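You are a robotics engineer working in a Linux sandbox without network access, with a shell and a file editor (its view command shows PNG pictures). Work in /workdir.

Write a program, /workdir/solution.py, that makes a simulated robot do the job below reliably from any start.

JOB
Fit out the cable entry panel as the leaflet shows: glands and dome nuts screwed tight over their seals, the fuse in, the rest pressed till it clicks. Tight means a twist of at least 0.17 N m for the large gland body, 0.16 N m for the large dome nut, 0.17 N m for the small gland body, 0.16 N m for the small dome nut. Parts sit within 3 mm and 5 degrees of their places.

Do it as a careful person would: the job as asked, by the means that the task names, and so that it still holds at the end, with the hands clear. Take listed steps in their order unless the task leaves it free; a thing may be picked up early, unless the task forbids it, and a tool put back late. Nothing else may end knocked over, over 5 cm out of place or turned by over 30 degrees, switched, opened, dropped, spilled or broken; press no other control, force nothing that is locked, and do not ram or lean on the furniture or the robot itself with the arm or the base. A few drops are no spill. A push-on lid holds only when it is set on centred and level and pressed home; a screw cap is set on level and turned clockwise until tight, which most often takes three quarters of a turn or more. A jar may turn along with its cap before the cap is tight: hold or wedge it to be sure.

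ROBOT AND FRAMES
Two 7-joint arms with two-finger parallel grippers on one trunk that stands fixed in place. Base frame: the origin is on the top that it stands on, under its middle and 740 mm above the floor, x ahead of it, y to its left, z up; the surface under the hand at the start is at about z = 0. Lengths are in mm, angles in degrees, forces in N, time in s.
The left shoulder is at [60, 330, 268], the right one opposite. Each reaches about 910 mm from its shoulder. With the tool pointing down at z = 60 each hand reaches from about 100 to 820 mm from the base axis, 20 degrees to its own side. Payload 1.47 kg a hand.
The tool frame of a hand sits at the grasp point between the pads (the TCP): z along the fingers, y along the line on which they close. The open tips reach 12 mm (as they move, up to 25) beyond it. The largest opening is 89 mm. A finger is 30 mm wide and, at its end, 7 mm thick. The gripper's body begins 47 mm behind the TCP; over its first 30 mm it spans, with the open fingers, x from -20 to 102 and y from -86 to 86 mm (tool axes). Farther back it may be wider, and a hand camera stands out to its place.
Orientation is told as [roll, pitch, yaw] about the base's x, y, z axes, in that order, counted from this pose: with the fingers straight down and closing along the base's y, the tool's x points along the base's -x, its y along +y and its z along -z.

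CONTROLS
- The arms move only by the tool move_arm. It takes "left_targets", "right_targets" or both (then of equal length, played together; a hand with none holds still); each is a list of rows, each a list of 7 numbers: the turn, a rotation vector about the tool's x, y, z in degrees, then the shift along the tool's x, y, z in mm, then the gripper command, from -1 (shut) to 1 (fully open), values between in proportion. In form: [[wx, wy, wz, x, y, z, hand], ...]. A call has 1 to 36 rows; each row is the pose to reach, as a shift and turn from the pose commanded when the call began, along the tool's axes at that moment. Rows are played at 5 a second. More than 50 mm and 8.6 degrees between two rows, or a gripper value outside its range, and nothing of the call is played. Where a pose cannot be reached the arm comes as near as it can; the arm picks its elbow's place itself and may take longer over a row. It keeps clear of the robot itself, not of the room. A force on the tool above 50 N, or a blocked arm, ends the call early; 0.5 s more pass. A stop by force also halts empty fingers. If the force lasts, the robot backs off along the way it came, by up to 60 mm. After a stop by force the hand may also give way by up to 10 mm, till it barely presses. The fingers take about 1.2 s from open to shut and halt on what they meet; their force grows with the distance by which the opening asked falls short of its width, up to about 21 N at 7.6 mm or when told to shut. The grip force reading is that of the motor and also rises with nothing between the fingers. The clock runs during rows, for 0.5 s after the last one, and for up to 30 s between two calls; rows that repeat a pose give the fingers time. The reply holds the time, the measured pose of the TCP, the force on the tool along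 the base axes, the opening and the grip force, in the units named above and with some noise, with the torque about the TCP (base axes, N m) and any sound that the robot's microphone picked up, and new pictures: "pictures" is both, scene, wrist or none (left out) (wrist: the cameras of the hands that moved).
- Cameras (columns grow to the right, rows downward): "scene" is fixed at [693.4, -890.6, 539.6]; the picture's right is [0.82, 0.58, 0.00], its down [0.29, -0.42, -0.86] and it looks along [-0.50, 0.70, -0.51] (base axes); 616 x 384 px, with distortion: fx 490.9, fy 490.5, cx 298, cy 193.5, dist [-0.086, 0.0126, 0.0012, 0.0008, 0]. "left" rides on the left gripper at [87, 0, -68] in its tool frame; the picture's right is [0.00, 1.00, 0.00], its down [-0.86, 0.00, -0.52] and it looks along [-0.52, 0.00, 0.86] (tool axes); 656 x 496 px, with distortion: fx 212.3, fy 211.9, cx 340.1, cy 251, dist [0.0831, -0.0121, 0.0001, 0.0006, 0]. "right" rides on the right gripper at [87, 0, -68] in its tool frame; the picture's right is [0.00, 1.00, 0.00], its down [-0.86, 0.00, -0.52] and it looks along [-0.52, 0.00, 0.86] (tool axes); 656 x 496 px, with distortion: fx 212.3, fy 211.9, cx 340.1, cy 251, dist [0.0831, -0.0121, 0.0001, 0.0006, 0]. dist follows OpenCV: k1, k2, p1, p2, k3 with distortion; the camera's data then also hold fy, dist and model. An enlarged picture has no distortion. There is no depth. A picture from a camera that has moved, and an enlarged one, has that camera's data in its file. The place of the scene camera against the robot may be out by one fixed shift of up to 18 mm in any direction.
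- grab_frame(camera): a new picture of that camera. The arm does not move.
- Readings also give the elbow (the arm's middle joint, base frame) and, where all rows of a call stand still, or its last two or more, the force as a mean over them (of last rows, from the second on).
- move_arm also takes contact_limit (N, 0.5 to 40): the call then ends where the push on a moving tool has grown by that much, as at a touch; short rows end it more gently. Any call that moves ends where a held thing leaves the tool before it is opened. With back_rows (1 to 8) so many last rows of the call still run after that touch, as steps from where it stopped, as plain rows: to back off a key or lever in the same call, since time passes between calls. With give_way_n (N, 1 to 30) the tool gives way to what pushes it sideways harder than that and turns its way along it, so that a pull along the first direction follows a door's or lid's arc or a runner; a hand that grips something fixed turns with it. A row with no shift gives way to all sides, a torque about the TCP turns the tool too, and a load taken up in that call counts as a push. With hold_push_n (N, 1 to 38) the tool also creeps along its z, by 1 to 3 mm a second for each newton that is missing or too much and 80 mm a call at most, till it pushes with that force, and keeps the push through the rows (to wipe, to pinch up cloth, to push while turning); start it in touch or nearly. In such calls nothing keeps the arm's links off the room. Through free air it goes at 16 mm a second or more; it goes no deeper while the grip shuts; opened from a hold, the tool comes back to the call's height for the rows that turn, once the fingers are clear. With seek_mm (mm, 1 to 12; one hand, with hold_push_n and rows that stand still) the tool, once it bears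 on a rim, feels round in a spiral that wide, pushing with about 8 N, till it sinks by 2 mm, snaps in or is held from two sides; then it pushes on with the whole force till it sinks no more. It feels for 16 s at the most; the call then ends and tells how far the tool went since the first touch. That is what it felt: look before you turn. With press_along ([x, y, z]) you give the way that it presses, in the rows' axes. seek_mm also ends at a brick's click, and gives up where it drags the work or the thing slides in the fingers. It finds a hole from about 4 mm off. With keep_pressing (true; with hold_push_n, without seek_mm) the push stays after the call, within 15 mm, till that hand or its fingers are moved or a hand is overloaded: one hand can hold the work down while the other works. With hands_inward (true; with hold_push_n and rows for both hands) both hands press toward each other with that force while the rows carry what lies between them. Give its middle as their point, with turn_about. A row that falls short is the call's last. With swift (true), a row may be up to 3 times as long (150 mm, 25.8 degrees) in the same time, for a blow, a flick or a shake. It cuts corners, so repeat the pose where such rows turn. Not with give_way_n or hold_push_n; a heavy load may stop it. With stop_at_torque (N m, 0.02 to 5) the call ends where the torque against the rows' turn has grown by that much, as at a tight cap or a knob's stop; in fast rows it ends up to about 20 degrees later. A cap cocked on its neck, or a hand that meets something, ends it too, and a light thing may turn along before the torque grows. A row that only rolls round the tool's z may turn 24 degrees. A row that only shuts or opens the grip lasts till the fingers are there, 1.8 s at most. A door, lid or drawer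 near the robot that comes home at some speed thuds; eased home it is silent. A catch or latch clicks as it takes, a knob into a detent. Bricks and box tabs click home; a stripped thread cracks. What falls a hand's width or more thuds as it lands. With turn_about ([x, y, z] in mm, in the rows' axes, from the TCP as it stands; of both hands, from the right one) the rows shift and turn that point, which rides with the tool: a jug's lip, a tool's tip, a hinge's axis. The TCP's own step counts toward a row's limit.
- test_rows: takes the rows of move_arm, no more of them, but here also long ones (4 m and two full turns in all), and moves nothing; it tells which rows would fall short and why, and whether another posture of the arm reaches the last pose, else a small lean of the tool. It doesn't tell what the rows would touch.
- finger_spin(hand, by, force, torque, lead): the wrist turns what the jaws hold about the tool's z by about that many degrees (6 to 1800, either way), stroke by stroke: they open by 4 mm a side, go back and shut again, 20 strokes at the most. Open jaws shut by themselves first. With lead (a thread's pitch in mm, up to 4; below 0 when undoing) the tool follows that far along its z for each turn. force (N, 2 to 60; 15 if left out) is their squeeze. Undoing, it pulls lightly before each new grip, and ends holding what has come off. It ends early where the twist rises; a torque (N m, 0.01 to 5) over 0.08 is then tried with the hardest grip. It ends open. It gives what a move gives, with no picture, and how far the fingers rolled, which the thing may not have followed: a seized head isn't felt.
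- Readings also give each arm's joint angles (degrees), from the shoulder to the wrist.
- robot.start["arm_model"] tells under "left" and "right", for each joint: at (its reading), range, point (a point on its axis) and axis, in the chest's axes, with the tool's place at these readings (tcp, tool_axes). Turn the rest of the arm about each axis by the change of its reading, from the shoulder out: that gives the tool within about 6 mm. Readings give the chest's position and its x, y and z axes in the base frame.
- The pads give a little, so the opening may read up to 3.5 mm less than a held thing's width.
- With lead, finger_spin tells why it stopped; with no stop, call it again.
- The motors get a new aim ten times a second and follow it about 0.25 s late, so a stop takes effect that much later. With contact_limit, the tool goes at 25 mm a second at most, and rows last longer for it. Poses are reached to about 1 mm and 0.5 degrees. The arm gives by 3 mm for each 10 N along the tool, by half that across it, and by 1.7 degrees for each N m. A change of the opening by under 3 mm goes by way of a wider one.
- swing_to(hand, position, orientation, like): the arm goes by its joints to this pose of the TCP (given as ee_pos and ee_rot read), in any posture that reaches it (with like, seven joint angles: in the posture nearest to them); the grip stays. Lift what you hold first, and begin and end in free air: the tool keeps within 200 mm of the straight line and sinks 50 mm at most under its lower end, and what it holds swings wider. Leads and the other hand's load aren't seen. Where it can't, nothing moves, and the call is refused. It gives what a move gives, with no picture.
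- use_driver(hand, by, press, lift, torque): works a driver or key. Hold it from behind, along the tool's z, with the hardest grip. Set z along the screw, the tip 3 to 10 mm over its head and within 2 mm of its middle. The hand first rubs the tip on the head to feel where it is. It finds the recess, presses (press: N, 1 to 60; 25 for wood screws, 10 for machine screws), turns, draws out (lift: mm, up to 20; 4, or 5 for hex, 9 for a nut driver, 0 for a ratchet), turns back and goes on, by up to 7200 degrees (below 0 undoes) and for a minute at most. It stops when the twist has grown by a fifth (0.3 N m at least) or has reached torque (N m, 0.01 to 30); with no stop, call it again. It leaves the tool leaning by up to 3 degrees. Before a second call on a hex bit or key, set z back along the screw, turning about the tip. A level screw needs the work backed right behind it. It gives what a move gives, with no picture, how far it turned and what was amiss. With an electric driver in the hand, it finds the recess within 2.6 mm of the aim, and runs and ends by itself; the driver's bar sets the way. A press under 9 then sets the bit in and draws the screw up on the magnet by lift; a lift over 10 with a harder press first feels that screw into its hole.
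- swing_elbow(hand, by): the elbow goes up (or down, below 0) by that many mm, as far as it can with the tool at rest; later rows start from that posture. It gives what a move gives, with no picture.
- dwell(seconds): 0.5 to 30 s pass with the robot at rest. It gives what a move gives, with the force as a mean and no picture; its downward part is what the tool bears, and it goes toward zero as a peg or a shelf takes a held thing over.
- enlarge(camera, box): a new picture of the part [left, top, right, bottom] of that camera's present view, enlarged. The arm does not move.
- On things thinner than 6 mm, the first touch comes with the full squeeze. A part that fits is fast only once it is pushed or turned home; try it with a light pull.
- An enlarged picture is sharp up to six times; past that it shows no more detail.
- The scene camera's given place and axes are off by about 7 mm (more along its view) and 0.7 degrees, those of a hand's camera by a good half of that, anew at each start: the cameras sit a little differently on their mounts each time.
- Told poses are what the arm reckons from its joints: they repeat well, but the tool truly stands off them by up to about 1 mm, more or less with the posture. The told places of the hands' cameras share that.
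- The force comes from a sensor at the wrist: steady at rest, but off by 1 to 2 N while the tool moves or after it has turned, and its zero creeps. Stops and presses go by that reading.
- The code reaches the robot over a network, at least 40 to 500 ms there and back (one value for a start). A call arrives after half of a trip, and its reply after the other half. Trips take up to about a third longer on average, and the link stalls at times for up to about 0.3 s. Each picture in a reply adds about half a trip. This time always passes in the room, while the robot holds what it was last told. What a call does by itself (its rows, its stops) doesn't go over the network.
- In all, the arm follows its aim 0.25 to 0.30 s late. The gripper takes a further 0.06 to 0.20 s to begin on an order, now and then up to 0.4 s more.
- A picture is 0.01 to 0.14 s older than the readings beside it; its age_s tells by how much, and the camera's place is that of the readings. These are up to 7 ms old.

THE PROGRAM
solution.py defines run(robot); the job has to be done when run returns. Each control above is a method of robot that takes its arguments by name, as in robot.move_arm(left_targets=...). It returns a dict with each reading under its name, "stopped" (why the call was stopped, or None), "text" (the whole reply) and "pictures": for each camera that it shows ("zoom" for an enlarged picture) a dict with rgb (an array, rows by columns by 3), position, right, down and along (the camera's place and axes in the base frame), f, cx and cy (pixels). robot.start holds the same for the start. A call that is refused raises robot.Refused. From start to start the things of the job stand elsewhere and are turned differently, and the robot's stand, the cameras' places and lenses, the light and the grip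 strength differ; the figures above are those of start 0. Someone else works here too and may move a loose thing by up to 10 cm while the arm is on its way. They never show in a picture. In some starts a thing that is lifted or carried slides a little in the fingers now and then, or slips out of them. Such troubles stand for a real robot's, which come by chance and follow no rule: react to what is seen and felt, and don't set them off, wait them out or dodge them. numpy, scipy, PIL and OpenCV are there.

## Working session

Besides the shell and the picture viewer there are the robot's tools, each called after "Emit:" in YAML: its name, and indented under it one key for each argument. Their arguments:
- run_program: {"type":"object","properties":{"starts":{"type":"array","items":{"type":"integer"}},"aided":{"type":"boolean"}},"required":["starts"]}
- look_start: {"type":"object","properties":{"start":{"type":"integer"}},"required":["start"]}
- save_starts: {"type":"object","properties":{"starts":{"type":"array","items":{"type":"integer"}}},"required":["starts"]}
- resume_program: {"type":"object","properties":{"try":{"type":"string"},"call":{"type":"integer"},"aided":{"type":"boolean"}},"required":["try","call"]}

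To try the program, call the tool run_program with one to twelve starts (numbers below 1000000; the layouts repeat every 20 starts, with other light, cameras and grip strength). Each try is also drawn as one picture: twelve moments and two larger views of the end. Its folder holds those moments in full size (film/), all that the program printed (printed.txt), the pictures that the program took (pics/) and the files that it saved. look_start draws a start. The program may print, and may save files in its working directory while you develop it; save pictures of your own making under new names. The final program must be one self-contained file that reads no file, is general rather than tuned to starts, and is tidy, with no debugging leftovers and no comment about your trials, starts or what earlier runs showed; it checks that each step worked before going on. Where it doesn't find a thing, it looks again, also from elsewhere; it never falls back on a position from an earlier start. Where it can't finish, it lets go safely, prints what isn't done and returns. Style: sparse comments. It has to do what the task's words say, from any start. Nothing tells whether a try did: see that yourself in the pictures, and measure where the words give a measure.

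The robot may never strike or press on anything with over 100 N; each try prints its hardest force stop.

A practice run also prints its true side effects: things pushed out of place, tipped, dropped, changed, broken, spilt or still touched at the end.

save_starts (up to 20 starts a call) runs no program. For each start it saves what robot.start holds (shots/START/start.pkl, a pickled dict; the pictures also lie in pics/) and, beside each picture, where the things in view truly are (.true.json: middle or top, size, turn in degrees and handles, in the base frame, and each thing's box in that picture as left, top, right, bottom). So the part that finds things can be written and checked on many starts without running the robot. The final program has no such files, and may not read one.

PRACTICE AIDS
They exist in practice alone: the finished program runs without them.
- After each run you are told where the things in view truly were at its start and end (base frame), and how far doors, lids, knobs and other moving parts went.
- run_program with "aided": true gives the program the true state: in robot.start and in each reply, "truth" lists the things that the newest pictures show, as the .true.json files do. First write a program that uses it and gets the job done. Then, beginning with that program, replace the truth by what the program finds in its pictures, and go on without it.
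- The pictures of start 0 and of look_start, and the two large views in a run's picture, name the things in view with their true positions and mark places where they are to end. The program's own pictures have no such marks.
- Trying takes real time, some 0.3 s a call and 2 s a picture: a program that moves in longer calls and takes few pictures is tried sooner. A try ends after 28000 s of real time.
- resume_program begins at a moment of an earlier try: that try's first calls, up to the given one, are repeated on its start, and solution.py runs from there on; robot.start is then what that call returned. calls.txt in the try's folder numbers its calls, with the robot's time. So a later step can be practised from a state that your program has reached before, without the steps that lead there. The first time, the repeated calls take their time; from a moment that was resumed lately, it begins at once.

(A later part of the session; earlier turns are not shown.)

```bash
cd /workdir; cat src/a_base.py src/b_view.py src/d_shape.py src/e_parts.py
```

```text
"""Fits out the cable entry panel: two glands, indicator, inlet, fuse holder, grommet, fuse and cap."""
from collections import namedtuple

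import cv2
import numpy as np
from scipy import ndimage
from scipy.optimize import least_squares
from scipy.spatial.transform import Rotation

UP = np.array([0.0, 0.0, 1.0])
DOWN = np.diag([-1.0, 1.0, -1.0])


class Trouble(Exception):
    pass


# ---------------------------------------------------------------- geometry

def wrap(angle, period=360.0):
    return (angle + period / 2) % period - period / 2


def turn(axes, angles):
    return Rotation.from_euler(axes, angles, degrees=True).as_matrix()


def spin(vector):
    return Rotation.from_rotvec(vector, degrees=True).as_matrix()


def spin_of(matrix):
    return Rotation.from_matrix(matrix).as_rotvec(degrees=True)


def unit(vectors):
    return vectors / (np.linalg.norm(vectors, axis=-1, keepdims=True) + 1e-12)


def bearing(vector):
    return np.degrees(np.arctan2(vector[1], vector[0]))


class Pose(namedtuple("Pose", "p R")):
    def __call__(self, points):
        return np.asarray(points, float) @ self.R.T + self.p

    def __matmul__(self, other):
        return Pose(self(other.p), self.R @ other.R)

    def inverse(self):
        return Pose(-self.R.T @ self.p, self.R.T)

    def shifted(self, step):
        return Pose(self.p + step, self.R)

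    def toward(self, other, share):
        return Pose(self.p + share * (other.p - self.p), self.R @ spin(share * spin_of(self.R.T @ other.R)))

    def apart(self, other):
        return np.linalg.norm(np.r_[other.p - self.p, spin_of(self.R.T @ other.R)])

    @property
    def yaw(self):
        return bearing(self.R[:, 1]) - 90

    @property
    def tilt(self):
        return np.degrees(np.arccos(np.clip(self.R[2, 2], -1, 1)))


def level(point, yaw=0.0):
    return Pose(np.array(point, float), turn("z", yaw))


def hanging(point, yaw):
    return Pose(np.array(point, float), turn("z", yaw) @ DOWN)


def leaning(angle):
    """Leans a hand about its closing line, toward the camera's side."""
    return Pose(np.zeros(3), turn("y", -angle))


def polygon(radius, corners=40):
    angles = np.arange(corners) * 2 * np.pi / corners
    return radius * np.c_[np.cos(angles), np.sin(angles)]


def rectangle(x, y):
    return np.array([[x, y], [-x, y], [-x, -y], [x, -y]], float)


def keyed(x, y, chamfer):
    return np.array([[x, y - chamfer], [x - chamfer, y], [chamfer - x, y], [-x, y - chamfer], [-x, -y], [x, -y]])


def at_height(outline, z):
    return np.c_[outline, np.full(len(outline), float(z))]


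def along(starts, ends, spacing):
    """Evenly spaced points on line segments, with each one's direction and segment."""
    counts = np.maximum(1, np.round(np.linalg.norm(ends - starts, axis=1) / spacing)).astype(int)
    index = np.repeat(np.arange(len(starts)), counts)
    share = (np.arange(len(index)) - (np.cumsum(counts) - counts)[index] + 0.5) / counts[index]
    return starts[index] + share[:, None] * (ends - starts)[index], unit(ends - starts)[index], index


def around(ring, spacing):
    return along(ring, np.roll(ring, -1, axis=0), spacing)[:2]


def grid(*axes):
    return np.stack(np.meshgrid(*axes, indexing="ij"), -1).reshape(-1, len(axes))


# ---------------------------------------------------------------- pictures

class View:
    """A picture with its camera. The mount error is a shift, a turn and a change of focal length."""

    def __init__(self, picture, mount=np.zeros(7), table=None):
        self.rgb = cv2.GaussianBlur(np.asarray(picture["rgb"], np.float32), (0, 0), 0.7)
        axes = np.array([picture[key] for key in ("right", "down", "along")], float).T
        self.told = Pose(np.array(picture["position"], float), axes)
        self.told_focal = np.array([picture["f"], picture.get("fy", picture["f"])], float)
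        self.centre = np.array([picture["cx"], picture["cy"]], float)
        self.dist = np.array(picture.get("dist", np.zeros(5)), float)
        self.size = np.array(self.rgb.shape[1::-1])
        self.table = self.table_colour() if table is None else table
        self.hand, self.fingers, self.screens = None, [], []
        self.remount(mount)

    def remount(self, mount):
        self.pose = self.told @ Pose(mount[:3], spin(mount[3:6]))
        self.focal = self.told_focal * (1 + mount[6] / 100)

    def table_colour(self):
        pixels = self.rgb[::4, ::4].reshape(-1, 3)
        green = (pixels[:, 1] > 1.25 * pixels[:, 0]) & (pixels[:, 1] > pixels[:, 2]) & (pixels[:, 1] > 50)
        return np.median(pixels[green], axis=0) if green.sum() > 50 else np.array([80.0, 125.0, 105.0])

    def project(self, points):
        local = (points - self.pose.p) @ self.pose.R
        depth = np.where(local[..., 2] > 0.4 * np.hypot(local[..., 0], local[..., 1]), local[..., 2], np.nan)
        x, y = local[..., 0] / depth, local[..., 1] / depth
        k1, k2, p1, p2, k3 = self.dist
        r2 = x * x + y * y
        k = 1 + r2 * (k1 + r2 * (k2 + r2 * k3))
        bent = [x * k + 2 * p1 * x * y + p2 * (r2 + 2 * x * x), y * k + p1 * (r2 + 2 * y * y) + 2 * p2 * x * y]
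        return np.stack(bent, -1) * self.focal + self.centre

    def cast(self, pixels, z):
        k = np.array([[self.focal[0], 0, self.centre[0]], [0, self.focal[1], self.centre[1]], [0, 0, 1]])
        flat = cv2.undistortPoints(np.asarray(pixels, float).reshape(-1, 1, 2), k, self.dist)[:, 0]
        rays = np.c_[flat, np.ones(len(flat))] @ self.pose.R.T
        return self.pose.p + rays * ((z - self.pose.p[2]) / np.minimum(rays[:, 2], -1e-3))[:, None]

    def pixel_size(self, point):
        return (point - self.pose.p) @ self.pose.R[:, 2] / self.focal[0]

    def sample(self, image, pixels):
        """Values of a float image at pixels; NaN outside the picture."""
        flat = np.nan_to_num(pixels.reshape(-1, 2), nan=-9.0).astype(np.float32)
        table = np.pad(flat, ((0, 1024 - len(flat) % 1024), (0, 0))).reshape(-1, 1024, 2)
        values = cv2.remap(image, table, None, cv2.INTER_LINEAR, borderValue=(np.nan,) * 4)
        return values.reshape(-1, *image.shape[2:])[:len(flat)].reshape(pixels.shape[:-1] + image.shape[2:])

    def at(self, image, points):
        return self.sample(image, self.project(points))

    @property
    def tones(self):
        """Lightness, redness and blueness against the table top; 0 is neutral in the last two."""
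        logs = np.log(self.rgb + 6) - np.log(self.table + 6).astype(np.float32)
        return np.dstack([logs.mean(2), logs[..., 0] - logs[..., 1] - 0.42, logs[..., 2] - logs[..., 1] - 0.16])

    @property
    def matter(self):
        """From 0 where the green table shows to 1 where something else does."""
        light, red, blue = np.moveaxis(self.tones, 2, 0)
        green = -red / 0.42 * np.exp(np.clip(light, 0, 0.4))
        return np.clip(np.max([(0.75 - green) / 0.5, (blue - 0.05) / 0.2, (-0.9 - light) / 0.4], axis=0), 0, 1)

    def edges(self, points, tangents, reach):
        """Looks across model edges, up to reach mm either way: where they show, their normals and contrast."""
        pixels = self.project(points)
        normals = unit(self.project(points + 0.1 * tangents) - pixels) @ [[0, -1], [1, 0]]
        span = max(2.5, reach / np.median(self.pixel_size(points)))
        steps = np.arange(-np.ceil(span) - 1, np.ceil(span) + 1.1, 0.5)
        profile = self.sample(self.rgb, pixels[:, None] + steps[:, None] * normals[:, None])
        slope = np.nan_to_num(np.linalg.norm(profile[:, 2:] - profile[:, :-2], axis=2))
        peaks = (slope[:, 1:-1] >= slope[:, :-2]) & (slope[:, 1:-1] > slope[:, 2:])
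        steps = steps[2:-2]
        best = np.argmax(peaks * np.sqrt(slope[:, 1:-1]) * np.exp(-(steps / span) ** 2), axis=1)
        rows = np.arange(len(points))
        before, peak, after = (slope[rows, best + k] for k in range(3))
        offset = steps[best] + 0.25 * (after - before) / np.maximum(2 * peak - before - after, 1e-3)
        contrast = peak * peaks[rows, best] / np.sqrt(profile[rows, best + 2].mean(1) + 10)
        seen = np.isfinite(profile).all(axis=(1, 2))
        return pixels + offset[:, None] * normals, normals, np.where(seen, contrast, np.nan)


def align(views, model, guess, spread, reaches, start=None):
    """Fits parameters so that a model's edges fall on those in the views.

    model(x, view) gives the visible edge points and tangents in the model's own frame and a function
    that turns parameters and such points into pixels. Returns the parameters and the share of edges found.
    """
    x, spread = np.array(guess if start is None else start, float), np.array(spread, float)
    free = np.flatnonzero(spread)
    support = 0.0
    for reach in reaches:
        matches = []
        for view in views:
            points, tangents, place = model(x, view)
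            if len(points) > 5:
                world = place(x, points)
                found, normals, contrast = view.edges(world, place(x, points + tangents) - world, reach)
                seen = np.isfinite(contrast)
                matches.append((view, place, points[seen], found[seen], normals[seen], contrast[seen],
                                view.pixel_size(world[seen])))
        if sum(len(match[2]) for match in matches) < 10:
            return x, 0.0

        def gaps(x):
            return np.concatenate([((view.project(place(x, points)) - found) * normals).sum(1) * scale
                                   for view, place, points, found, normals, _, scale in matches])

        trust = np.clip(np.concatenate([match[5] for match in matches]) - 0.2, 0, 1)
        noise = np.maximum(0.25 * reach, 0.5 * np.concatenate([match[6] for match in matches]))
        gap = gaps(x)
        slopes = np.stack([(gaps(x + 0.01 * np.eye(len(x))[k]) - gap) / 0.01 for k in free], 1)
        gap, slopes = np.nan_to_num(gap, nan=99.0), np.nan_to_num(slopes)
        step = np.zeros(len(free))
        for _ in range(6):
            # Neighbouring edge points share their errors, hence the 0.1.
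            weights = 0.1 * trust / (1 + ((gap + slopes @ step) / noise / 1.5) ** 2) ** 2 / noise ** 2
            stiffness = slopes.T @ (weights[:, None] * slopes) + np.diag(spread[free] ** -2.0)
            step = np.linalg.solve(stiffness, (guess - x)[free] / spread[free] ** 2 - slopes.T @ (weights * gap))
        x[free] += step
        support = np.mean(np.clip(2 * trust, 0, 1) / (1 + ((gap + slopes @ step) / noise / 2) ** 4))
    return x, support


# ---------------------------------------------------------------- shapes

class Solid:
    """The convex body between two rings of corners that run anticlockwise."""

    def __init__(self, low, high):
        self.low, self.high = low, high
        self.sides = unit(np.cross(np.roll(low, -1, axis=0) - low, high - low))
        axis = unit(high.mean(0) - low.mean(0))
        self.normals = np.vstack([self.sides, axis, -axis])
        self.offsets = (self.normals * np.vstack([low, high[0], low[0]])).sum(1)

    def hides(self, points, eye, margin):
        room = self.offsets + margin - points @ self.normals.T
        rate = (eye - points) @ self.normals.T
        share = room / np.where(rate == 0, 1e-9, rate)
        return np.where(rate >= 0, share, 1).min(1) > np.maximum(np.where(rate < 0, share, 0).max(1), 0)


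def in_sight(points, eye, solids, margin):
    hidden = np.zeros(len(points), bool)
    for solid in solids:
        hidden |= solid.hides(points, eye, margin)
    return ~hidden


def lathe(*profile):
    rings = [at_height(polygon(radius), z) for z, radius in profile]
    return [Solid(low, high) for low, high in zip(rings, rings[1:]) if high[0, 2] > low[0, 2]]


def prism(low, high, outline):
    return [Solid(at_height(outline, low), at_height(outline, high))]


def hexagon(across_flats):
    return polygon(across_flats / np.sqrt(3), 6)


class Shape:
    """A stack of solids standing on z = 0, with the rims of its openings. Period is its symmetry in degrees."""

    def __init__(self, solids, rims=(), period=0):
        self.solids, self.period = solids, period
        self.corners = np.vstack([np.vstack([solid.low, solid.high]) for solid in solids])
        self.height, self.radius = self.corners[:, 2].max(), np.linalg.norm(self.corners[:, :2], axis=1).max()
        self.spacing = min(1.5, self.radius / 8)
        rings = {ring.tobytes(): ring for solid in solids for ring in (solid.low, solid.high)}
        creases = [around(ring, self.spacing) for ring in rings.values()]
        creases += [along(s.low, s.high, self.spacing)[:2] for s in solids if len(s.low) < 10]
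        self.creases = [np.vstack(column) for column in zip(*creases)]
        self.rims = [around(at_height(polygon(rim) if np.isscalar(rim) else rim, z), self.spacing) for z, rim in rims]
        volumes = [np.ptp(solid.low[:, 0]) * np.ptp(solid.low[:, 1]) * (solid.high - solid.low)[0, 2] for solid in solids]
        self.middle = np.average([(solid.low + solid.high)[0, 2] / 2 for solid in solids], weights=volumes) * UP

    def outline(self, eye):
        """The edge points that an eye sees, and their tangents."""
        edges = [self.creases]
        for solid in self.solids:
            facing = (solid.sides * (eye - solid.low)).sum(1) > 0
            limb = facing != np.roll(facing, 1)
            if len(solid.low) >= 10 and limb.any():
                edges.append(along(solid.low[limb], solid.high[limb], self.spacing)[:2])
        points, tangents = (np.vstack(column) for column in zip(*edges))
        keep = in_sight(points, eye, self.solids, -0.05)
        keep &= np.linalg.norm(np.cross(tangents, unit(eye - points)), axis=1) > 0.35
        rims = [rim for rim in self.rims if (eye[2] > self.height if rim[0][0, 2] else eye[2] < 0)]
        return [np.vstack(column) for column in zip((points[keep], tangents[keep]), *rims)]

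    def toppled(self):
        """The ways other than upright in which it can lie on a level floor, each tipped about the y axis."""
        rests = []
        for roll in (0, 90, 180, 270) if self.period == 360 else (90,):
            side = (self.corners - self.middle) @ turn("z", roll).T[:, ::2]
            hull = cv2.convexHull(side.round(1).astype(np.float32))[:, 0].astype(float)
            for start, end in zip(hull, np.roll(hull, -1, axis=0)):
                length, way = np.linalg.norm(end - start), unit(end - start)
                tilt = round(bearing(way)) % 360
                if length > 4 and -2 < -start @ way < length + 2 and (0 < tilt < 180 or (tilt, roll) == (180, 90)):
                    tipped = turn("zy", [roll, tilt])
                    rests.append(Pose(-(tipped @ self.middle) * [1, 1, 0] - (self.corners @ tipped[2]).min() * UP, tipped))
        return rests

    def visible(self, pose, view):
        points, tangents = self.outline(pose.inverse()(view.pose.p))
        keep = in_sight(pose(points), view.pose.p, view.screens, 0.4)
        return points[keep], tangents[keep]

    def across(self, angle):
        """Its width between jaws that are turned against it by this angle."""
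        return np.ptp(self.corners @ turn("z", angle)[:, 1])

    def placed(self, pose):
        return [Solid(pose(solid.low), pose(solid.high)) for solid in self.solids]

    def box(self, pose, margin):
        side = self.radius + margin
        return pose(grid([-side, side], [-side, side], [-margin / 2, self.height + margin / 2]))


def search(shape, views, poses, shifts, blur):
    """Among the poses, each moved by each of the shifts, the one whose outline best lies on edges."""
    scores = np.zeros((len(poses), len(shifts)))
    for view in views:
        sigma = blur / view.pixel_size(poses[0].p)
        smooth = cv2.GaussianBlur(view.rgb, (0, 0), sigma)
        gain = 2.5 * np.hypot(sigma, 1) / 8 / np.sqrt(smooth.mean(2, keepdims=True) + 10)
        slopes = [cv2.Sobel(smooth, -1, *order) * gain.astype(np.float32) for order in ((1, 0), (0, 1))]
        for row, pose in zip(scores, poses):
            points, tangents = (array[::2] for array in shape.visible(pose, view))
            if len(points) < 5:
                continue
            normals = unit(view.project(pose(points + 0.1 * tangents)) - view.project(pose(points))) @ [[0, -1], [1, 0]]
            pixels = view.project(pose(points) + shifts[:, None])
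            x, y = (view.sample(slope, pixels) for slope in slopes)
            across = np.linalg.norm(x * normals[:, :1] + y * normals[:, 1:], axis=2)
            lengthwise = np.linalg.norm(y * normals[:, :1] - x * normals[:, 1:], axis=2)
            row += np.nan_to_num(np.tanh(across / 2) - np.tanh(lengthwise / 2)).mean(1)
    pose, shift = np.unravel_index(scores.argmax(), scores.shape)
    return poses[pose].shifted(shifts[shift]), scores.max() / len(views)


def refine(shape, views, guess, spread, reaches=(1.5, 1, 0.6, 0.4), frame=None, start=None):
    """Fits a shape's pose. Spread is the doubt about the guess: three shifts and three turns of the frame."""
    frame = guess if frame is None else frame

    def pose_of(x):
        return frame @ Pose(x[:3], spin(x[3:])) @ frame.inverse() @ guess

    def model(x, view):
        return *shape.visible(pose_of(x), view), lambda x, points: pose_of(x)(points)

    if start is not None:
        step = frame.inverse() @ start @ guess.inverse() @ frame
        start = np.r_[step.p, spin_of(step.R)]
    x, support = align(views, model, np.zeros(6), spread, reaches, start)
    return pose_of(x), support


# ---------------------------------------------------------------- the parts

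def gland_body(thread, flats, neck, bore):
    solids = lathe((0, thread), (8, thread)) + prism(8, 18, hexagon(flats)) + lathe((18, neck), (30, neck))
    return Shape(solids, [(30, bore), (0, bore - 2.5)], 60)


def dome_nut(flats, bore):
    solids = prism(0, 13, hexagon(flats)) + lathe((13, flats / 2), (16.4, flats / 2), (20.7, flats / 2 - 4.1))
    return Shape(solids, [(20.7, bore + 0.7), (20, bore), (0, flats / 2 - 2.7)], 60)


def seal(radius, bore):
    return Shape(lathe((0, radius), (20.5, radius), (22, radius - 1.5)), [(21, bore)])


def inlet():
    corner = np.array([[18, 12], [16, 14]])
    flange = np.vstack([corner, corner[::-1] * [-1, 1], -corner, corner[::-1] * [1, -1]])
    pins = [(25, rectangle(1.1, 2) + centre) for centre in ([-7, -2], [7, -2], [0, 2])]
    return Shape(prism(0, 17, keyed(13.7, 9.6, 6)) + prism(17, 27, flange), [(27, keyed(12.5, 8.3, 5))] + pins, 360)


# Tips: how far above its foot a part is gripped. Entry, seat: its foot's height at the opening and when home.
Part = namedtuple("Part", "name kind shape tone tips hole entry seat")
REVERSIBLE = ("seal", "fuse")
BLACK, GREY = (-0.55, 0, 0), (0.45, 0, 0)
PARTS = [
    Part("large gland body", "body", gland_body(15.3, 37, 15.8, 12.7), BLACK, 10.5, "M32", 45, 37),
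    Part("small gland body", "body", gland_body(12, 30, 12.2, 9.1), GREY, 10.5, "M25", 45, 37),
    Part("red gland seal", "seal", seal(12.4, 7.9), (-0.1, 0.75, -0.25), 15.5, "M32", 68, 55),
    Part("blue gland seal", "seal", seal(8.9, 4.4), (0, -0.5, 0.45), 15.5, "M25", 68, 55),
    Part("large dome nut", "nut", dome_nut(37, 8.6), BLACK, 3, "M32", 77, 62),
    Part("small dome nut", "nut", dome_nut(30, 5.0), GREY, 3, "M25", 77, 62),
    Part("green indicator", "snap", Shape(lathe((0, 7.7), (20, 7.7), (20, 11), (28, 11), (28, 9.1), (35, 8.8))),
         (-0.3, -1.15, -0.6), 22.5, "ON", 45, 25),
    Part("mains inlet", "snap", inlet(), BLACK, 19.5, "230 V", 45, 29.5),
    Part("fuse holder", "snap", Shape(lathe((0, 6.3), (20, 6.3), (20, 10), (30.7, 10)), [(30.2, 3.4)]),
         (-0.25, 0.25, -0.14), 23, "FUSE", 45, 25),
    Part("white grommet", "snap", Shape(lathe((0, 10.7), (7, 10.7), (7, 15), (15, 15), (17, 13)), [(17, 6.9), (16, 5.9)]),
         (0.6, 0, 0), 9.5, "DATA", 45, 38),
    Part("fuse", "fuse", Shape(lathe((0, 3.1), (31.5, 3.1))), GREY, 24, "FUSE", 56, 34),
    Part("fuse cap", "cap", Shape(lathe((0, 7.9), (13.2, 7.9), (14, 7.1)), [(0, 3.4)]), (0.1, 0.5, -0.6), 3.5, "FUSE", 63, 56),
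]
```

```bash
cd /workdir; cat src/c_panel.py src/f_room.py src/g_arm.py
```

```text
# ---------------------------------------------------------------- panel and leaflet

PANEL_TOP = 45.0
HOLES = {
    "M32": ((-85, 4), polygon(15.6)),
    "M25": ((-18, 4), polygon(12.3)),
    "ON": ((38, 28), polygon(8.0)),
    "230 V": ((92, 28), keyed(14.05, 9.95, 6.0)),
    "FUSE": ((38, -22), polygon(6.6)),
    "DATA": ((92, -24), polygon(10.95)),
}
BOARD = np.array([[210, 0, 0], [210, 135, 265], [-210, 135, 265], [-210, 0, 0]], float)


def panel_rims(holes, spacing=1.5):
    """Edge points of the panel's top face, with the metal on their right."""
    rims = [around(at_height(HOLES[name][1] + HOLES[name][0], 0), spacing) for name in holes]
    starts, ends = np.array([[[-120, 60, 0], [120, -60, 0]], [[120, 60, 0], [-120, -60, 0]]], float)
    rims.append(along(starts, ends, 3 * spacing)[:2])
    return [np.vstack(column) for column in zip(*rims)]


def spread_out(points, poses):
    """Points of a model under each of many poses (x, y, yaw)."""
    flat = (points[:, 0] + 1j * points[:, 1]) * np.exp(1j * np.radians(poses[:, 2:])) + poses[:, :1] + 1j * poses[:, 1:2]
    return np.stack([flat.real, flat.imag, np.broadcast_to(points[:, 2], flat.shape)], -1)


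def panel_scores(views, poses):
    inner, outer = [], []
    for centre, outline in HOLES.values():
        radius = np.linalg.norm(outline, axis=1)
        inner.append(centre + polygon(0.45 * radius.min(), 6))
        outer.append(centre + polygon(radius.max() + 5, 6))
    for side in (-1, 1):
        inner.append(np.c_[np.linspace(-100, 100, 6), np.full(6, 66 * side)])
        outer.append(np.c_[np.linspace(-100, 100, 6), np.full(6, 54 * side)])
    points = spread_out(at_height(np.vstack(inner + outer), PANEL_TOP), poses)
    scores = []
    for view in views:
        red = view.at(np.log(view.rgb[..., 0] + 6), points).reshape(len(poses), 2, -1, 6)
        step = red[:, 1].min(2) - red[:, 0].mean(2)
        scores.append(np.nan_to_num(np.clip(step / 0.4, -0.5, 1)).mean(1))
    return np.max(scores, axis=0)


def find_panel(views):
    """Tries the hole pattern in every direction from each yellow patch that may be a clamp."""
    best, best_score = None, 0.55
    yaws = np.arange(-180, 180, 2.0)
    heading = np.c_[np.cos(np.radians(yaws)), np.sin(np.radians(yaws))]
    for view in views:
        light, red, blue = np.moveaxis(view.tones, 2, 0)
        yellow = (blue < -0.4) & (red > 0.05) & (red < 0.55) & (light > -0.6)
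        _, _, stats, centres = cv2.connectedComponentsWithStats(yellow.astype(np.uint8))
        for area, centre in zip(stats[1:, 4], centres[1:]):
            clamp = view.cast(centre, PANEL_TOP + 4)[0]
            if not 150 < area * view.pixel_size(clamp) ** 2 < 3000 or np.linalg.norm(clamp) > 1000:
                continue
            poses = np.vstack([np.c_[clamp[:2] + 142 * end * heading, yaws] for end in (-1, 1)])
            nudges = grid([-4, -2, 0, 2, 4], [-4, -2, 0, 2, 4], [-1, 0, 1])
            poses = (poses[np.argsort(-panel_scores([view], poses))[:3], None] + nudges).reshape(-1, 3)
            scores = panel_scores([view], poses)
            if scores.max() > best_score:
                best, best_score = poses[scores.argmax()], scores.max()
    trace("panel", best, best_score)
    return None if best is None else level([*best[:2], PANEL_TOP], best[2])


def hides_wall(points, tangents, pose, view):
    """Rim points behind which the sheet's own thickness does not show."""
    return (np.cross(UP, tangents) * unit(pose.inverse()(view.pose.p) - points)).sum(1) < 0.12


def calibrate(views, panel):
    """The hand camera's mount error and the panel's pose, from views taken all round."""
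    points, tangents = panel_rims(HOLES)
    centres = at_height([centre for centre, _ in HOLES.values()], 0)

    def pose_of(x):
        return level([x[7], x[8], PANEL_TOP], x[9])

    def model(x, view):
        def place(x, points):
            view.remount(x[:7])
            return pose_of(x)(points)
        keep = hides_wall(points, tangents, pose_of(x), view)
        return points[keep], tangents[keep], place

    guess = np.r_[np.zeros(7), panel.p[:2], panel.yaw]
    spread = np.array([5, 5, 5, 0.7, 0.7, 0.7, 0.2, 15, 15, 4])
    poses = guess[7:] + grid(np.arange(-22, 23, 2), np.arange(-22, 23, 2), np.arange(-3, 4))
    sightings = []
    for view in views:
        view.remount(guess[:7])
        scores = panel_scores([view], poses)
        if scores.max() > 0.6:
            *place, yaw = poses[scores > scores.max() - 0.03].mean(0)
            sightings.append((view, view.project(level([*place, PANEL_TOP], yaw)(centres))))

    def misses(x):
        pixels = [(view.project(model(x, view)[2](x, centres)) - seen) * view.pixel_size(panel.p)
                  for view, seen in sightings]
        return np.nan_to_num(np.r_[np.ravel(pixels) / 3, (x - guess) / spread])

    start = least_squares(misses, guess, loss="soft_l1", x_scale=spread).x
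    x, support = align(views, model, guess, spread, (4, 3, 2, 1, 0.6, 0.6), start)
    trace("calibration", x, support)
    return x[:7], pose_of(x), support


def find_leaflet(views, panel):
    """The pose of the leaflet's lower edge: a white sheet leaning away from the panel."""
    u = np.linspace(-190, 190, 9)
    v = np.linspace(0.08, 0.5, 4)[:, None]
    inner = np.vstack([np.c_[u, np.full(9, 5), np.full(9, 10)]] +
                      [v * BOARD[1] * [0, 1, 1] + [side * 198, 0, 0] for side in (-1, 1)])
    outer = np.vstack([np.c_[u, np.full(9, -12), np.zeros(9)]] +
                      [v * BOARD[1] * [0, 1, 1] + [side * 224, 0, 0] for side in (-1, 1)])
    papers = [view.matter * np.clip(view.tones[..., 0] / 0.2 + 0.5, 0, 1) for view in views]

    def best_of(poses, blur):
        points = spread_out(np.vstack([inner, outer]), poses)
        total = 0
        for view, paper in zip(views, papers):
            seen = view.at(cv2.GaussianBlur(paper, (0, 0), blur), points)
            total = total + np.nan_to_num(seen[:, :len(inner)] - seen[:, len(inner):]).mean(1)
        return poses[np.argsort(-total)[:5]], total.max() / len(views)

    places = grid(np.arange(-300, 301, 25), np.arange(80, 400, 12), np.arange(-42, 43, 6))
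    poses, _ = best_of(np.c_[panel(at_height(places[:, :2], 0))[:, :2], places[:, 2] + panel.yaw], 3)
    nudges = grid(np.arange(-15, 16, 5), np.arange(-15, 16, 5), np.arange(-4, 5, 2))
    poses, score = best_of((poses[:, None] + nudges).reshape(-1, 3), 2)
    if score < 0.15:
        return None
    points, tangents = along(BOARD[[3, 0, 2]], BOARD[[0, 1, 3]], 8)[:2]
    x, support = align(views, lambda x, view: (points, tangents, lambda x, p: level([x[0], x[1], 0], x[2])(p)),
                       poses[0], [8, 8, 2], (10, 6, 4))
    trace("leaflet", x, score, support)
    return level([x[0], x[1], 0], x[2])


# ---------------------------------------------------------------- clearance

Box = namedtuple("Box", "pose half rounding")


def block(pose, low, high, rounding=0.0):
    low, high = np.array(low, float), np.array(high, float)
    return Box(pose @ level((low + high) / 2), (high - low) / 2, rounding)


def column(pose, radius, height):
    return block(pose, [-radius, -radius, 0], [radius, radius, height], radius)


def solid_of(box):
    return Solid(*(box.pose(at_height(rectangle(*box.half[:2]), side * box.half[2])) for side in (-1, 1)))


def distance(box, points):
    """From each point to the box; below 0 inside."""
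    pose, half, rounding = box
    x, y, z = np.moveaxis(np.abs((points - pose.p) @ pose.R) - half + [rounding, rounding, 0], -1, 0)
    side = np.hypot(np.maximum(x, 0), np.maximum(y, 0)) + np.minimum(np.maximum(x, y), 0) - rounding
    return np.hypot(np.maximum(side, 0), np.maximum(z, 0)) + np.minimum(np.maximum(side, z), 0)


def skin(low, high, spacing):
    points = grid(*[np.linspace(a, b, 2 + int((b - a) / spacing)) for a, b in zip(low, high)])
    return points[(np.isclose(points, low) | np.isclose(points, high)).any(1)]


def tip_reach(opening):
    """How far the finger tips stand out beyond the TCP."""
    return np.sqrt(55.0 ** 2 - (opening / 2 - 8.935) ** 2) - 30.04


def finger_blocks(opening):
    """Opposite corners of the boxes that make up both fingers, in tool axes."""
    tip, y = tip_reach(opening), opening / 2
    half = [([-15, y, tip - 18], [15, y + 7.5, tip]), ([-15, y, tip - 48], [15, y + 15, tip - 18]),
            ([-15, y, tip - 100], [15, y + 41, tip - 48])]
    return half + [([a[0], -b[1], a[2]], [b[0], -a[1], b[2]]) for a, b in half]


HAND_BODY = np.vstack([skin([-38, -60, -170], [38, 60, -70], 26), skin([66, -18, -92], [108, 18, -47], 19),
                       skin([-45, -45, -290], [45, 45, -195], 46)])
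GROUND = block(level([0, 0, 0]), [-2000, -2000, -50], [2000, 2000, 0])
TRUNK = [
    column(level([0, 0, 0]), 47, 86),
    block(level([0, 0, 0]), [-118, -31, 80], [78, 31, 106]),
    column(Pose(100 * UP, turn("y", -14)), 22, 700),
    column(level([60, 330, 0]), 66, 330),
    column(level([60, -330, 0]), 66, 330),
    column(level([0, 335, 0]), 48, 90),
    column(level([0, -335, 0]), 48, 90),
]


def hand_points(opening):
    fingers = [skin(low, high, 9 if high[2] > 0 else 16) for low, high in finger_blocks(opening)]
    return np.vstack(fingers + [HAND_BODY])


def fixture_boxes(panel):
    boxes = [block(panel, [-135, -60, -45], [135, 60, 0]), block(panel, [-157, -56, -45], [157, 56, -1]),
             block(panel, [-184, -13, -45], [184, 13, -36])]
    for end in (-1, 1):
        clamp = panel @ level([143 * end, 0, 0])
        boxes += [block(clamp, [-18, -15, 0], [18, 15, 4.5]), column(clamp @ level([4 * end, 0, 0]), 6, 9)]
    return boxes


def leaflet_boxes(leaflet):
    sheet = leaflet @ Pose(np.zeros(3), turn("x", -27))
    return [block(sheet, [-213, -2, 0], [213, 172, 299]), block(leaflet, [-900, 290, 0], [900, 400, 900])]


def clearances(boxes, poses, points):
    """The least distance of the hand's points from each box (rows) in each pose (columns)."""
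    cloud = np.stack([pose(points) for pose in poses])
    return np.array([distance(box, cloud).min(1) for box in boxes])


# ---------------------------------------------------------------- arm

class Arm:
    """One arm, moved in the base frame. It keeps track of the commanded pose, from which rows count."""

    def __init__(self, robot, side):
        self.robot, self.side = robot, side
        self.sign = 1 if side == "left" else -1
        self.shoulder = np.array([60.0, 330.0 * self.sign, 0.0])
        self.snaps = self.pops = 0
        self.read(robot.start)
        self.asked = self.opening
        self.aim, self.fixes = self.pose, 1
        self.lens = View(robot.start["pictures"][side])
        self.seat = self.pose.inverse() @ self.lens.told
        self.mount = np.zeros(7)

    def read(self, reply):
        def reading(name):
            return np.array(reply[f"{self.side}_{name}"], float)
        self.pose = Pose(reading("ee_pos"), turn("xyz", reading("ee_rot")) @ DOWN)
        self.force, self.moment = reading("contact_force"), reading("moment")
        self.opening, self.joints = float(reading("opening")), reading("joint angles")
        self.stopped = reply["stopped"] or ""
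        self.short = "out of reach" in reply["text"]
        for line in reply["text"].splitlines():
            if line.startswith("heard:"):
                self.snaps += line.count("snap")
                self.pops += line.count("pop")
        keep("reply", self, reply)

    @property
    def clicks(self):
        """How many catches have been heard to take and not to come loose again."""
        return self.snaps - self.pops

    def azimuth(self, point):
        return bearing(point - self.shoulder)

    def twist(self, pose):
        """The hand's turn on the arm: 0 with the camera on the side away from the shoulder."""
        return wrap(pose.yaw - self.azimuth(pose.p) - 180)

    def wound(self):
        wrist = self.sign * self.joints[6]
        return wrist + wrap(self.twist(self.aim) - wrist)

    def posed(self, point, twist):
        return hanging(point, self.azimuth(point) + 180 + twist)

    def rows(self, poses, opening=None):
        grip = np.clip((self.asked if opening is None else opening) / 44.4 - 1, -1, 1)
        rows, last = [], np.zeros(3)
        for pose in poses:
            step = self.aim.inverse() @ pose
            vector = spin_of(step.R)
            last = min((vector + 360 * k * unit(vector) for k in (0, -1, 1)), key=lambda v: np.linalg.norm(v - last))
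            rows.append([*map(float, last), *map(float, step.p), float(grip)])
        return rows

    def reaches(self, poses, opening=None):
        poses = poses[::-1][::len(poses) // 24 + 1][::-1]
        try:
            reply = self.robot.test_rows(**{f"{self.side}_targets": self.rows(poses, opening)})
        except self.robot.Refused:
            return False
        return "fall short" not in reply["text"]

    def play(self, poses, **options):
        self.read(self.robot.move_arm(**{f"{self.side}_targets": self.rows(poses)}, pictures="none", **options))
        path, self.aim = [self.aim] + poses, poses[-1]
        trace("   move", len(poses), options, self)
        if self.short or "hold_push_n" in options:
            self.aim, self.fixes = self.pose, 0
        elif self.stopped:
            path = [a.toward(b, share) for a, b in zip(path, path[1:]) for share in np.linspace(0, 1, 12)]
            self.aim, self.fixes = min(path, key=self.pose.apart), min(self.fixes, 1)
        return not (self.stopped or self.short)

    def line(self, goal, step=45.0, start=None):
        start = self.aim if start is None else start
        angle = np.linalg.norm(spin_of(start.R.T @ goal.R))
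        count = int(np.ceil(max(np.linalg.norm(goal.p - start.p) / step, angle / 8, 1e-3)))
        return [start.toward(goal, k / count) for k in range(1, count + 1)]

    def follow(self, poses, **options):
        return all(self.play(poses[k:k + 36], **options) for k in range(0, len(poses), 36))

    def glide(self, poses):
        """Moves through free air, settles, and corrects the idea of the commanded pose by the reading."""
        if not self.follow(poses + poses[-1:]):
            return False
        self.fixes = 1 if self.aim.apart(self.pose) > 2.5 else min(self.fixes + 1, 6)
        self.aim = self.aim.toward(self.pose, 1 / self.fixes)
        return True

    def go(self, goal, step=45.0):
        for _ in range(3):
            if self.glide(self.line(goal, step)):
                if self.aim.apart(goal) < 1.6:
                    return True
            elif "left the tool" not in self.stopped:
                break
        return False

    def swing(self, point):
        """Goes by its joints to hang over the point, with the whole arm in one upright plane."""
        pose, like = self.posed(point, 0), [-self.sign * float(self.azimuth(point)), 0, 0, 110, 0, 70, 0]
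        try:
            self.read(self.robot.swing_to(hand=self.side, position=point.tolist(),
                                          orientation=[0, 0, float(wrap(pose.yaw))], like=like))
        except self.robot.Refused as refusal:
            print(f"The arm could not be straightened: {refusal}")
        trace("   swing", self.joints, self)
        self.aim, self.fixes = self.pose, 1

    def jaws(self, opening):
        self.asked = opening
        self.play([self.aim])

    def lower(self, depth, limit, step=1.0):
        """Goes straight down. False if it met more than limit newtons on the way."""
        poses = self.line(self.aim.shifted(-depth * UP), step)
        return self.follow(poses + poses[-1:], contact_limit=limit)

    def lift(self, height, step=30.0):
        return self.go(self.aim.shifted(height * UP), step)

    def roll(self, angle, lead=0.0, rate=23.0, rest=0, **options):
        """Turns the hand clockwise, as seen from above, sinking by lead mm a turn."""
        shares = np.linspace(0, 1, int(np.ceil(abs(angle) / rate)) + 1)[1:]
        poses = [self.aim @ level(lead * angle / 360 * share * UP, angle * share) for share in shares]
        return self.follow(poses + poses[-1:] * rest, **options)

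    def view_of(self, picture):
        view = View(picture, self.mount, self.lens.table)
        # The camera's place is taken from the hand's, so that what is seen and what is moved share one frame.
        view.hand = Pose(self.pose.p, view.told.R @ self.seat.R.T)
        view.told = view.hand @ self.seat
        view.remount(self.mount)
        view.fingers = [block(view.hand, *corners) for corners in finger_blocks(self.opening)]
        keep("picture", self, picture, view)
        return view

    def picture(self):
        return self.view_of(self.robot.grab_frame(camera=self.side)["pictures"][self.side])

    def close_up(self, points):
        """An enlarged picture that takes in these points."""
        self.lens.told = self.pose @ self.seat
        self.lens.remount(self.mount)
        pixels = np.clip(np.nan_to_num(self.lens.project(points)), 0, self.lens.size - 1)
        half = np.clip((pixels.max(0) - pixels.min(0)) / 2, [55, 42], self.lens.size / 2)
        middle = np.clip((pixels.max(0) + pixels.min(0)) / 2, half, self.lens.size - half)
        box = [float(value) for value in np.r_[middle - half, middle + half]]
        return self.view_of(self.robot.enlarge(camera=self.side, box=box)["pictures"]["zoom"])
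```

```bash
cd /workdir; cat src/g_table.py src/h_cell.py src/z_run.py
```

```text
# ---------------------------------------------------------------- what stands on the table

CELL = 2.0
RACK = Shape(prism(0, 16, rectangle(60, 20)), period=180)
SOCKETS = ([-40, 0, 4], [0, 0, 4], [40, 0, 4])


class Thing:
    """A loose thing as seen from high up, with the parts that it has turned out not to be."""

    def __init__(self, foot, radius, tone, doubt, stray=False):
        self.foot, self.radius, self.tone, self.doubt, self.stray = foot, radius, tone, doubt, stray
        self.racked = 0 < foot[2] < 10
        self.is_not = set()

    def box(self):
        return column(level(self.foot), self.radius + 3, 37 if self.racked or self.stray else 32)

    def unlike(self, part):
        colour = tone_gap(self.tone, part.tone)
        size = 0 if self.racked else abs(self.radius - 0.45 * part.shape.across(0)) / 6
        standing = colour + size + (self.racked != (part.shape.height > 30.5))
        # A thing that was not there before may have fallen and lie in any way.
        return self.doubt + (min(standing, 0.5 + min(colour, 3) / 2) if self.stray else standing)


def tone_gap(a, b):
    return np.linalg.norm(np.subtract(a, b) / [0.5, 0.25, 0.25])


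def rack_box(rack):
    return block(rack, [-60, -20, 0], [60, 20, 15.8])


def shroud(box):
    """Points all round a box."""
    ring = polygon(1, 24) @ turn("z", 7.5)[:2, :2]
    ring = box.rounding * ring + np.sign(ring) * (box.half[:2] - box.rounding)
    return box.pose(np.vstack([at_height(ring, z) for z in np.linspace(-1, 1, 12) * box.half[2]]))


def blind(view, boxes):
    """A picture that is NaN where the boxes are in the way, and 0 elsewhere."""
    mask = np.zeros(view.size[::-1], np.uint8)
    for box in boxes:
        pixels = view.project(shroud(box))
        pixels = pixels[np.isfinite(pixels).all(1)]
        if len(pixels) > 2:
            cv2.fillConvexPoly(mask, cv2.convexHull(np.clip(pixels, -3000, 3000).astype(np.int32)), 1)
    return np.where(cv2.dilate(mask, np.ones((3, 3))), np.nan, 0).astype(np.float32)


def disc(radius):
    return cv2.getStructuringElement(cv2.MORPH_ELLIPSE, (2 * round(radius / CELL) + 1,) * 2)


def find_rack(taken, places):
    """The block with three sockets: the best match of its rectangle in the map of taken places."""
    offsets = at_height(grid(*[np.arange(-37, 38) * CELL] * 2), 0)
    best, best_score = None, 0.6
    for yaw in np.arange(0, 180, 3.0):
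        gap = distance(block(level([0, 0, 0], yaw), [-60, -20, -99], [60, 20, 99]), offsets).reshape(75, 75)
        inside, border = gap < -1, (gap > 1) & (gap < 11)
        scores = cv2.filter2D(taken, -1, (inside / inside.sum() - border / border.sum()).astype(np.float32))
        if scores.max() > best_score:
            best, best_score = level(places[np.unravel_index(scores.argmax(), scores.shape)] * [1, 1, 0], yaw), scores.max()
    trace("rack", best, best_score)
    return best


def table_map(middle, z):
    steps = np.arange(-500, 501, CELL)
    return at_height(grid(middle[0] + steps, middle[1] + steps), z).reshape(len(steps), len(steps), 3)


def take_stock(views, boxes, middle):
    """Carves away all places where some view shows bare table. Returns the rack and the things that are left."""
    places = table_map(middle, 10)
    blinds = [blind(view, boxes + view.fingers) for view in views]
    seen = np.array([view.at(view.matter + mask, places) for view, mask in zip(views, blinds)])
    taken = np.nan_to_num(np.fmin.reduce(seen)) > 0.4
    taken &= (np.linalg.norm(places - middle, axis=2) < 500) & (places[..., 0] > -90)
    for box in boxes:
        taken[taken] = distance(box, places[taken]) > 3
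    taken = ndimage.binary_fill_holes(cv2.morphologyEx(taken.astype(np.uint8), cv2.MORPH_CLOSE, disc(4)))
    tones = [view.tones + mask[..., None] for view, mask in zip(views, blinds)]

    def thing_at(foot, radius, z):
        points = foot + at_height(np.vstack([polygon(0.55 * radius, 12), polygon(0.8 * radius, 12)]), z)
        samples = np.vstack([view.at(tone, points) for view, tone in zip(views, tones)] + [np.zeros(3)])
        doubt = max(0.0, np.linalg.norm(foot - middle) - 380, 20 - foot[0]) / 60
        return Thing(foot, radius, np.nanmedian(samples, axis=0), doubt)

    things = []
    rack = find_rack(taken.astype(np.float32), places)
    if rack is not None:
        things += [thing_at(rack(socket), radius, 30) for socket, radius in zip(SOCKETS, (8, 3, 8))]
        taken &= distance(rack_box(rack), places) > 5
    depth = cv2.GaussianBlur(ndimage.distance_transform_edt(taken) * CELL, (0, 0), 1)
    while depth.max() > 4 and len(things) < 60:
        peak = np.unravel_index(depth.argmax(), depth.shape)
        radius, reach = depth[peak] + 0.7, np.linalg.norm(places - places[peak], axis=2)
        centre = places[(reach < radius + 4) & taken].mean(0)
        things.append(thing_at(centre * [1, 1, 0], radius, 12))
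        depth[reach < radius + 9] = 0
    return rack, things


def patches(maps, places, floor, views):
    """Things where all of the maps, or all but one or two, show something."""
    lowest = np.sort(maps, axis=0)[:3]
    signal = cv2.GaussianBlur(np.nansum(lowest, axis=0) / np.maximum(np.isfinite(lowest).sum(0), 2), (0, 0), 1.5)
    things = []
    while signal.max() > 0.35 and len(things) < 6:
        near = np.linalg.norm(places - places[np.unravel_index(signal.argmax(), signal.shape)], axis=2) < 28
        centre = np.average(places[near], axis=0, weights=signal[near] ** 3)
        samples = np.vstack([view.at(view.tones, centre + at_height(polygon(3, 6), 0)) for view in views] + [np.zeros(3)])
        things.append(Thing(np.r_[centre[:2], floor], 16, np.nanmedian(samples, axis=0), 1.5 - signal.max(), True))
        signal[np.linalg.norm(places - centre, axis=2) < 32] = 0
    return things


def flat_things(views, boxes, middle):
    """What may lie on the table and is too low to be carved out."""
    places = table_map(middle, 3)
    maps = np.array([view.at(view.matter + blind(view, boxes + view.fingers), places) for view in views])
    maps[:, (np.linalg.norm(places - middle, axis=2) > 450) | (places[..., 0] < 0)] = 0
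    return patches(maps, places, 0, views)


def things_on(panel, views, first_views, boxes):
    """What may lie on the panel, going by pictures from the same places that were taken while it was bare."""
    places = panel(at_height(grid(np.arange(-80, 81) * CELL, np.arange(-30, 31) * CELL), 6)).reshape(161, 61, 3)
    maps = [np.full(places.shape[:2], np.nan)]
    for view, first in zip(views, first_views):
        if view.pose.apart(first.pose) < 6:
            change = view.at(view.tones + blind(view, boxes + view.fingers)[..., None], places) - first.at(first.tones, places)
            change -= np.median(np.nan_to_num(change), axis=(0, 1))
            maps.append(np.clip(np.linalg.norm(change, axis=2) / 0.3, 0, 1))
    return patches(np.array(maps), places, PANEL_TOP, views)


# ---------------------------------------------------------------- the work place

MAX_TWIST = 165.0
SURVEY = [(430, -10, 0), (430, -55, 0), (430, -90, 0), (430, 35, 0)]


class Cell:
    """The working arm with what it knows of its surroundings."""

    def __init__(self, robot):
        self.robot = robot
        self.arm = self.panel = self.leaflet = self.rack = None
        self.things, self.suspects, self.fitted, self.first_views = [], [], [], []

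    def fixtures(self):
        return TRUNK + fixture_boxes(self.panel) + leaflet_boxes(self.leaflet)

    def boxes(self, without=None):
        """All obstacles, but for one loose thing or what is fitted in one hole."""
        boxes = self.fixtures() + [thing.box() for thing in self.things if thing is not without]
        boxes += [column(pose, part.shape.radius, part.shape.height) for part, pose in self.fitted if part.hole != without]
        return boxes if self.rack is None else boxes + [rack_box(self.rack)]

    def look(self, points, without=None):
        """A close-up of the points that knows what may hide them."""
        view = self.arm.close_up(points)
        boxes = view.fingers + ([] if self.rack is None else [rack_box(self.rack)])
        view.screens = [solid_of(box) for box in boxes + fixture_boxes(self.panel.shifted(-0.6 * UP))[:2]]
        for part, pose in self.fitted:
            if part is not without and np.linalg.norm(pose.p - points.mean(0)) < 90:
                view.screens += part.shape.placed(pose)
        return view

    def handiest(self, hands, opening, without=None, twist=None, least=0.3):
        """The hand poses that leave room all round, in order of how much, and of how little the wrist must turn."""
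        arm, boxes, points = self.arm, self.boxes(without) + [GROUND], hand_points(opening)
        gaps = np.min([clearances(boxes, [hand.shifted(z * UP) for hand in hands], points) for z in (0, 40, 90)], axis=0)
        twists = np.array([arm.twist(hand) for hand in hands])
        wrists = np.array([np.linalg.norm((hand([0, 0, -280]) - arm.shoulder)[:2]) for hand in hands])
        cost = (np.clip(8 - gaps[:-1], 0, None) ** 2).sum(0) + np.clip(215 - wrists, 0, None) / 3
        cost += np.abs(twists - (arm.wound() if twist is None else twist)) / 40 + [abs(180 - hand.tilt) / 10 for hand in hands]
        cost += np.clip(np.abs(twists) - 135, 0, None) / 5 if twist is None else 0
        # The robot itself refuses what would touch its own body.
        possible = (gaps[len(TRUNK):].min(0) > least) & (np.abs(twists) <= MAX_TWIST) & (wrists > 183)
        return [hands[k] for k in np.argsort(cost) if possible[k]]

    def routes(self, goal):
        """Ways to a pose, lowest first: up, across straight or in an arc, and down."""
        arm = self.arm
        ends = arm.aim, goal
        twists = arm.wound(), arm.twist(goal)
        leans = [hanging(pose.p, pose.yaw).inverse() @ pose for pose in ends]
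        radii = [np.linalg.norm((pose.p - arm.shoulder)[:2]) for pose in ends]
        lowest = max(pose.p[2] for pose in ends)
        shares = np.linspace(0, 1, 200)

        def between(first, last):
            return np.linspace(first, last, len(shares))

        angles = np.radians(between(*(arm.azimuth(pose.p) for pose in ends)))
        ways = [between(arm.aim.p, goal.p)[:, :2] - arm.shoulder[:2]]
        for pull in (0, 70, 140, -90):
            ways.append((between(*radii) - pull * np.sin(np.pi * shares))[:, None] * np.c_[np.cos(angles), np.sin(angles)])
        for z in [lowest] + [z for z in (125, 150, 190, 250, 330) if z > lowest + 10]:
            for way in ways:
                if np.linalg.norm(way, axis=1).min() < min(*radii, 230) - 15:
                    continue
                turns = np.hypot(np.diff(bearing(way.T) + between(*twists)), leans[0].apart(leans[1]) / len(shares))
                cost = np.r_[0, np.cumsum(np.maximum(np.linalg.norm(np.diff(way, axis=0), axis=1) / 45, turns / 8) + 1e-6)]
                across = [arm.posed(arm.shoulder + [*(np.interp(share, shares, axis) for axis in way.T), z],
                                    np.interp(share, [0, 1], twists)) @ leans[0].toward(leans[1], share)
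                          for share in np.interp(np.linspace(0, cost[-1], int(cost[-1]) + 2), cost, shares)]
                up = arm.line(across[0]) if z > arm.aim.p[2] + 3 else []
                down = arm.line(goal, start=across[-1]) if z > goal.p[2] + 0.01 else []
                yield up, across[1:], down

    def way_to(self, goal, load=None, onward=None):
        """The first clear way to the goal from which the arm can also go on straight to the onward pose."""
        arm, boxes = self.arm, self.boxes() + [GROUND]
        points = hand_points(arm.opening) if load is None else np.vstack([hand_points(arm.opening), load])
        ends = clearances(boxes, [arm.aim, goal], points).min(1)
        margins = np.minimum(12.0, ends - 0.25 * np.abs(ends) - 0.5)
        sequel = [] if onward is None else arm.line(onward, start=goal)
        refusals = 0
        for up, across, down in self.routes(goal):
            poses = up + across + down
            between = [a.toward(b, 0.5) for a, b in zip([arm.aim] + poses, poses)]
            if (clearances(boxes, poses + between, points).min(1) >= margins).all():
                if arm.reaches(poses + sequel):
                    trace("  way to", goal.p, arm.twist(goal), "at", across[0].p[2])
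                    return poses
                refusals += 1
                if refusals > 5:
                    break
        trace("  no way to", goal.p, arm.twist(goal), refusals)
        return None

    def travel(self, goal, onward=None):
        way = self.way_to(goal, onward=onward)
        return way is not None and self.arm.glide(way)

    def straighten(self):
        """Lifts the hand high. If leaning it has left the arm in a twisted posture, that is undone."""
        arm = self.arm
        if arm.aim.p[2] < 335:
            arm.lift(340 - arm.aim.p[2], 45)
        if arm.aim.tilt < 150 or abs(wrap(arm.sign * arm.joints[6] - arm.twist(arm.aim))) > 50:
            arm.swing(arm.shoulder + 430 * unit((arm.aim.p - arm.shoulder) * [1, 1, 0]) + 340 * UP)

    def overhead(self, radius, azimuth, twist):
        """Swings high above everything to a survey pose and takes a picture."""
        arm = self.arm
        self.straighten()
        goal = arm.posed(arm.shoulder + level([0, 0, 340], arm.sign * azimuth)([radius, 0, 0]), twist)
        for up, across, down in self.routes(goal):
            if arm.reaches(up + across + down):
                arm.glide(up + across + down)
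                break
        return arm.picture()

    def choose_arm(self):
        """Takes the arm nearer to the panel and lifts the other out of the way."""
        arms = [Arm(self.robot, side) for side in ("left", "right")]
        panel = find_panel([View(picture) for picture in self.robot.start["pictures"].values()])
        for arm in arms:
            arm.go(Pose(np.r_[arm.aim.p[:2], 380.0], arm.aim.R))
        for twist in (0, 90, -90):
            if panel is None:
                for arm in arms:
                    arm.roll(arm.wound() - twist, rest=1)
                scene = View(self.robot.grab_frame(camera="scene")["pictures"]["scene"])
                panel = find_panel([arm.picture() for arm in arms] + [scene])
        if panel is None:
            raise Trouble("the panel was not found")
        self.arm, idle = sorted(arms, key=lambda arm: np.linalg.norm(panel.p - arm.shoulder))
        outward = unit((idle.aim.p - idle.shoulder) * [1, 1, 0])
        idle.go(Pose(idle.shoulder + 330 * outward + 780 * UP, spin(90 * np.cross(outward, UP)) @ idle.aim.R))

    def get_bearings(self):
        """Finds panel and leaflet and calibrates the hand camera on the panel's holes."""
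        arm = self.arm
        arm.jaws(0)
        views = [self.overhead(*pose) for pose in SURVEY]
        arm.lens.table = np.median([view.table_colour() for view in views], axis=0)
        for view in views:
            view.table = arm.lens.table
        for extra in ((360, -30, 90), (360, -30, -90), None):
            self.panel = find_panel(views)
            if self.panel is not None:
                arm.mount, self.panel, support = calibrate(views, self.panel)
                self.leaflet = find_leaflet(views, self.panel)
                if self.leaflet is not None and support > 0.4:
                    break
            if extra is None:
                raise Trouble("the panel and the leaflet could not be made out")
            views.append(self.overhead(*extra))
        corners = self.panel(at_height(rectangle(118, 68), 0))
        for z in (135, 170):
            near = []
            for twist in (-135, -45, 45, 135):
                goal = arm.posed(self.panel.p, twist)
                if self.travel(arm.posed(np.r_[goal([-50, 0, 0])[:2], z], twist)):
                    near.append(arm.close_up(corners))
            arm.mount, self.panel, support = calibrate(views + near, self.panel)
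            if len(near) > 2 and support > 0.6:
                for view in views:
                    view.remount(arm.mount)
                self.first_views = views
                self.rack, self.things = take_stock(views, self.fixtures(), self.panel.p)
                return
        raise Trouble("the hand camera could not be calibrated")

    def survey(self, poses):
        """Takes stock anew, and notes the places where something may have fallen."""
        self.straighten()
        self.arm.jaws(0)
        views = [self.overhead(*pose) for pose in poses]
        known, self.things, self.rack = self.things, [], None
        on_panel = things_on(self.panel, views, self.first_views, self.boxes()[len(self.fixtures()):])
        self.rack, self.things = take_stock(views, self.boxes(), self.panel.p)
        for thing in self.things:
            thing.stray = all(old.stray or np.linalg.norm(old.foot - thing.foot) > 8 for old in known) and not thing.racked
        self.suspects = on_panel + flat_things(views, self.boxes(), self.panel.p)
        trace("stock", len(self.things), [(thing.foot.round(), round(thing.doubt, 1)) for thing in self.things + self.suspects if thing.stray])


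def run(robot):
    robot = Spy(robot)  # dev
    job = Job(robot)
    try:
        job.choose_arm()
        job.get_bearings()
        keep("setup", job)
        for part in chosen(robot):
            job.fit(part)
    except (Trouble, robot.Refused) as trouble:
        trace("TROUBLE", trouble)
        print(f"Stopped: {trouble}")
    try:
        job.withdraw()
    except (Trouble, Setback, robot.Refused) as trouble:
        print(f"While withdrawing: {trouble}")
    done = [part.name for part, _ in job.fitted]
    missing = [f"the {part.name} is not fitted" for part in PARTS if part.name not in done] + job.doubts
    print("Not done: " + "; ".join(missing) if missing else "The panel is fitted out.")
    keep("end", job)
```

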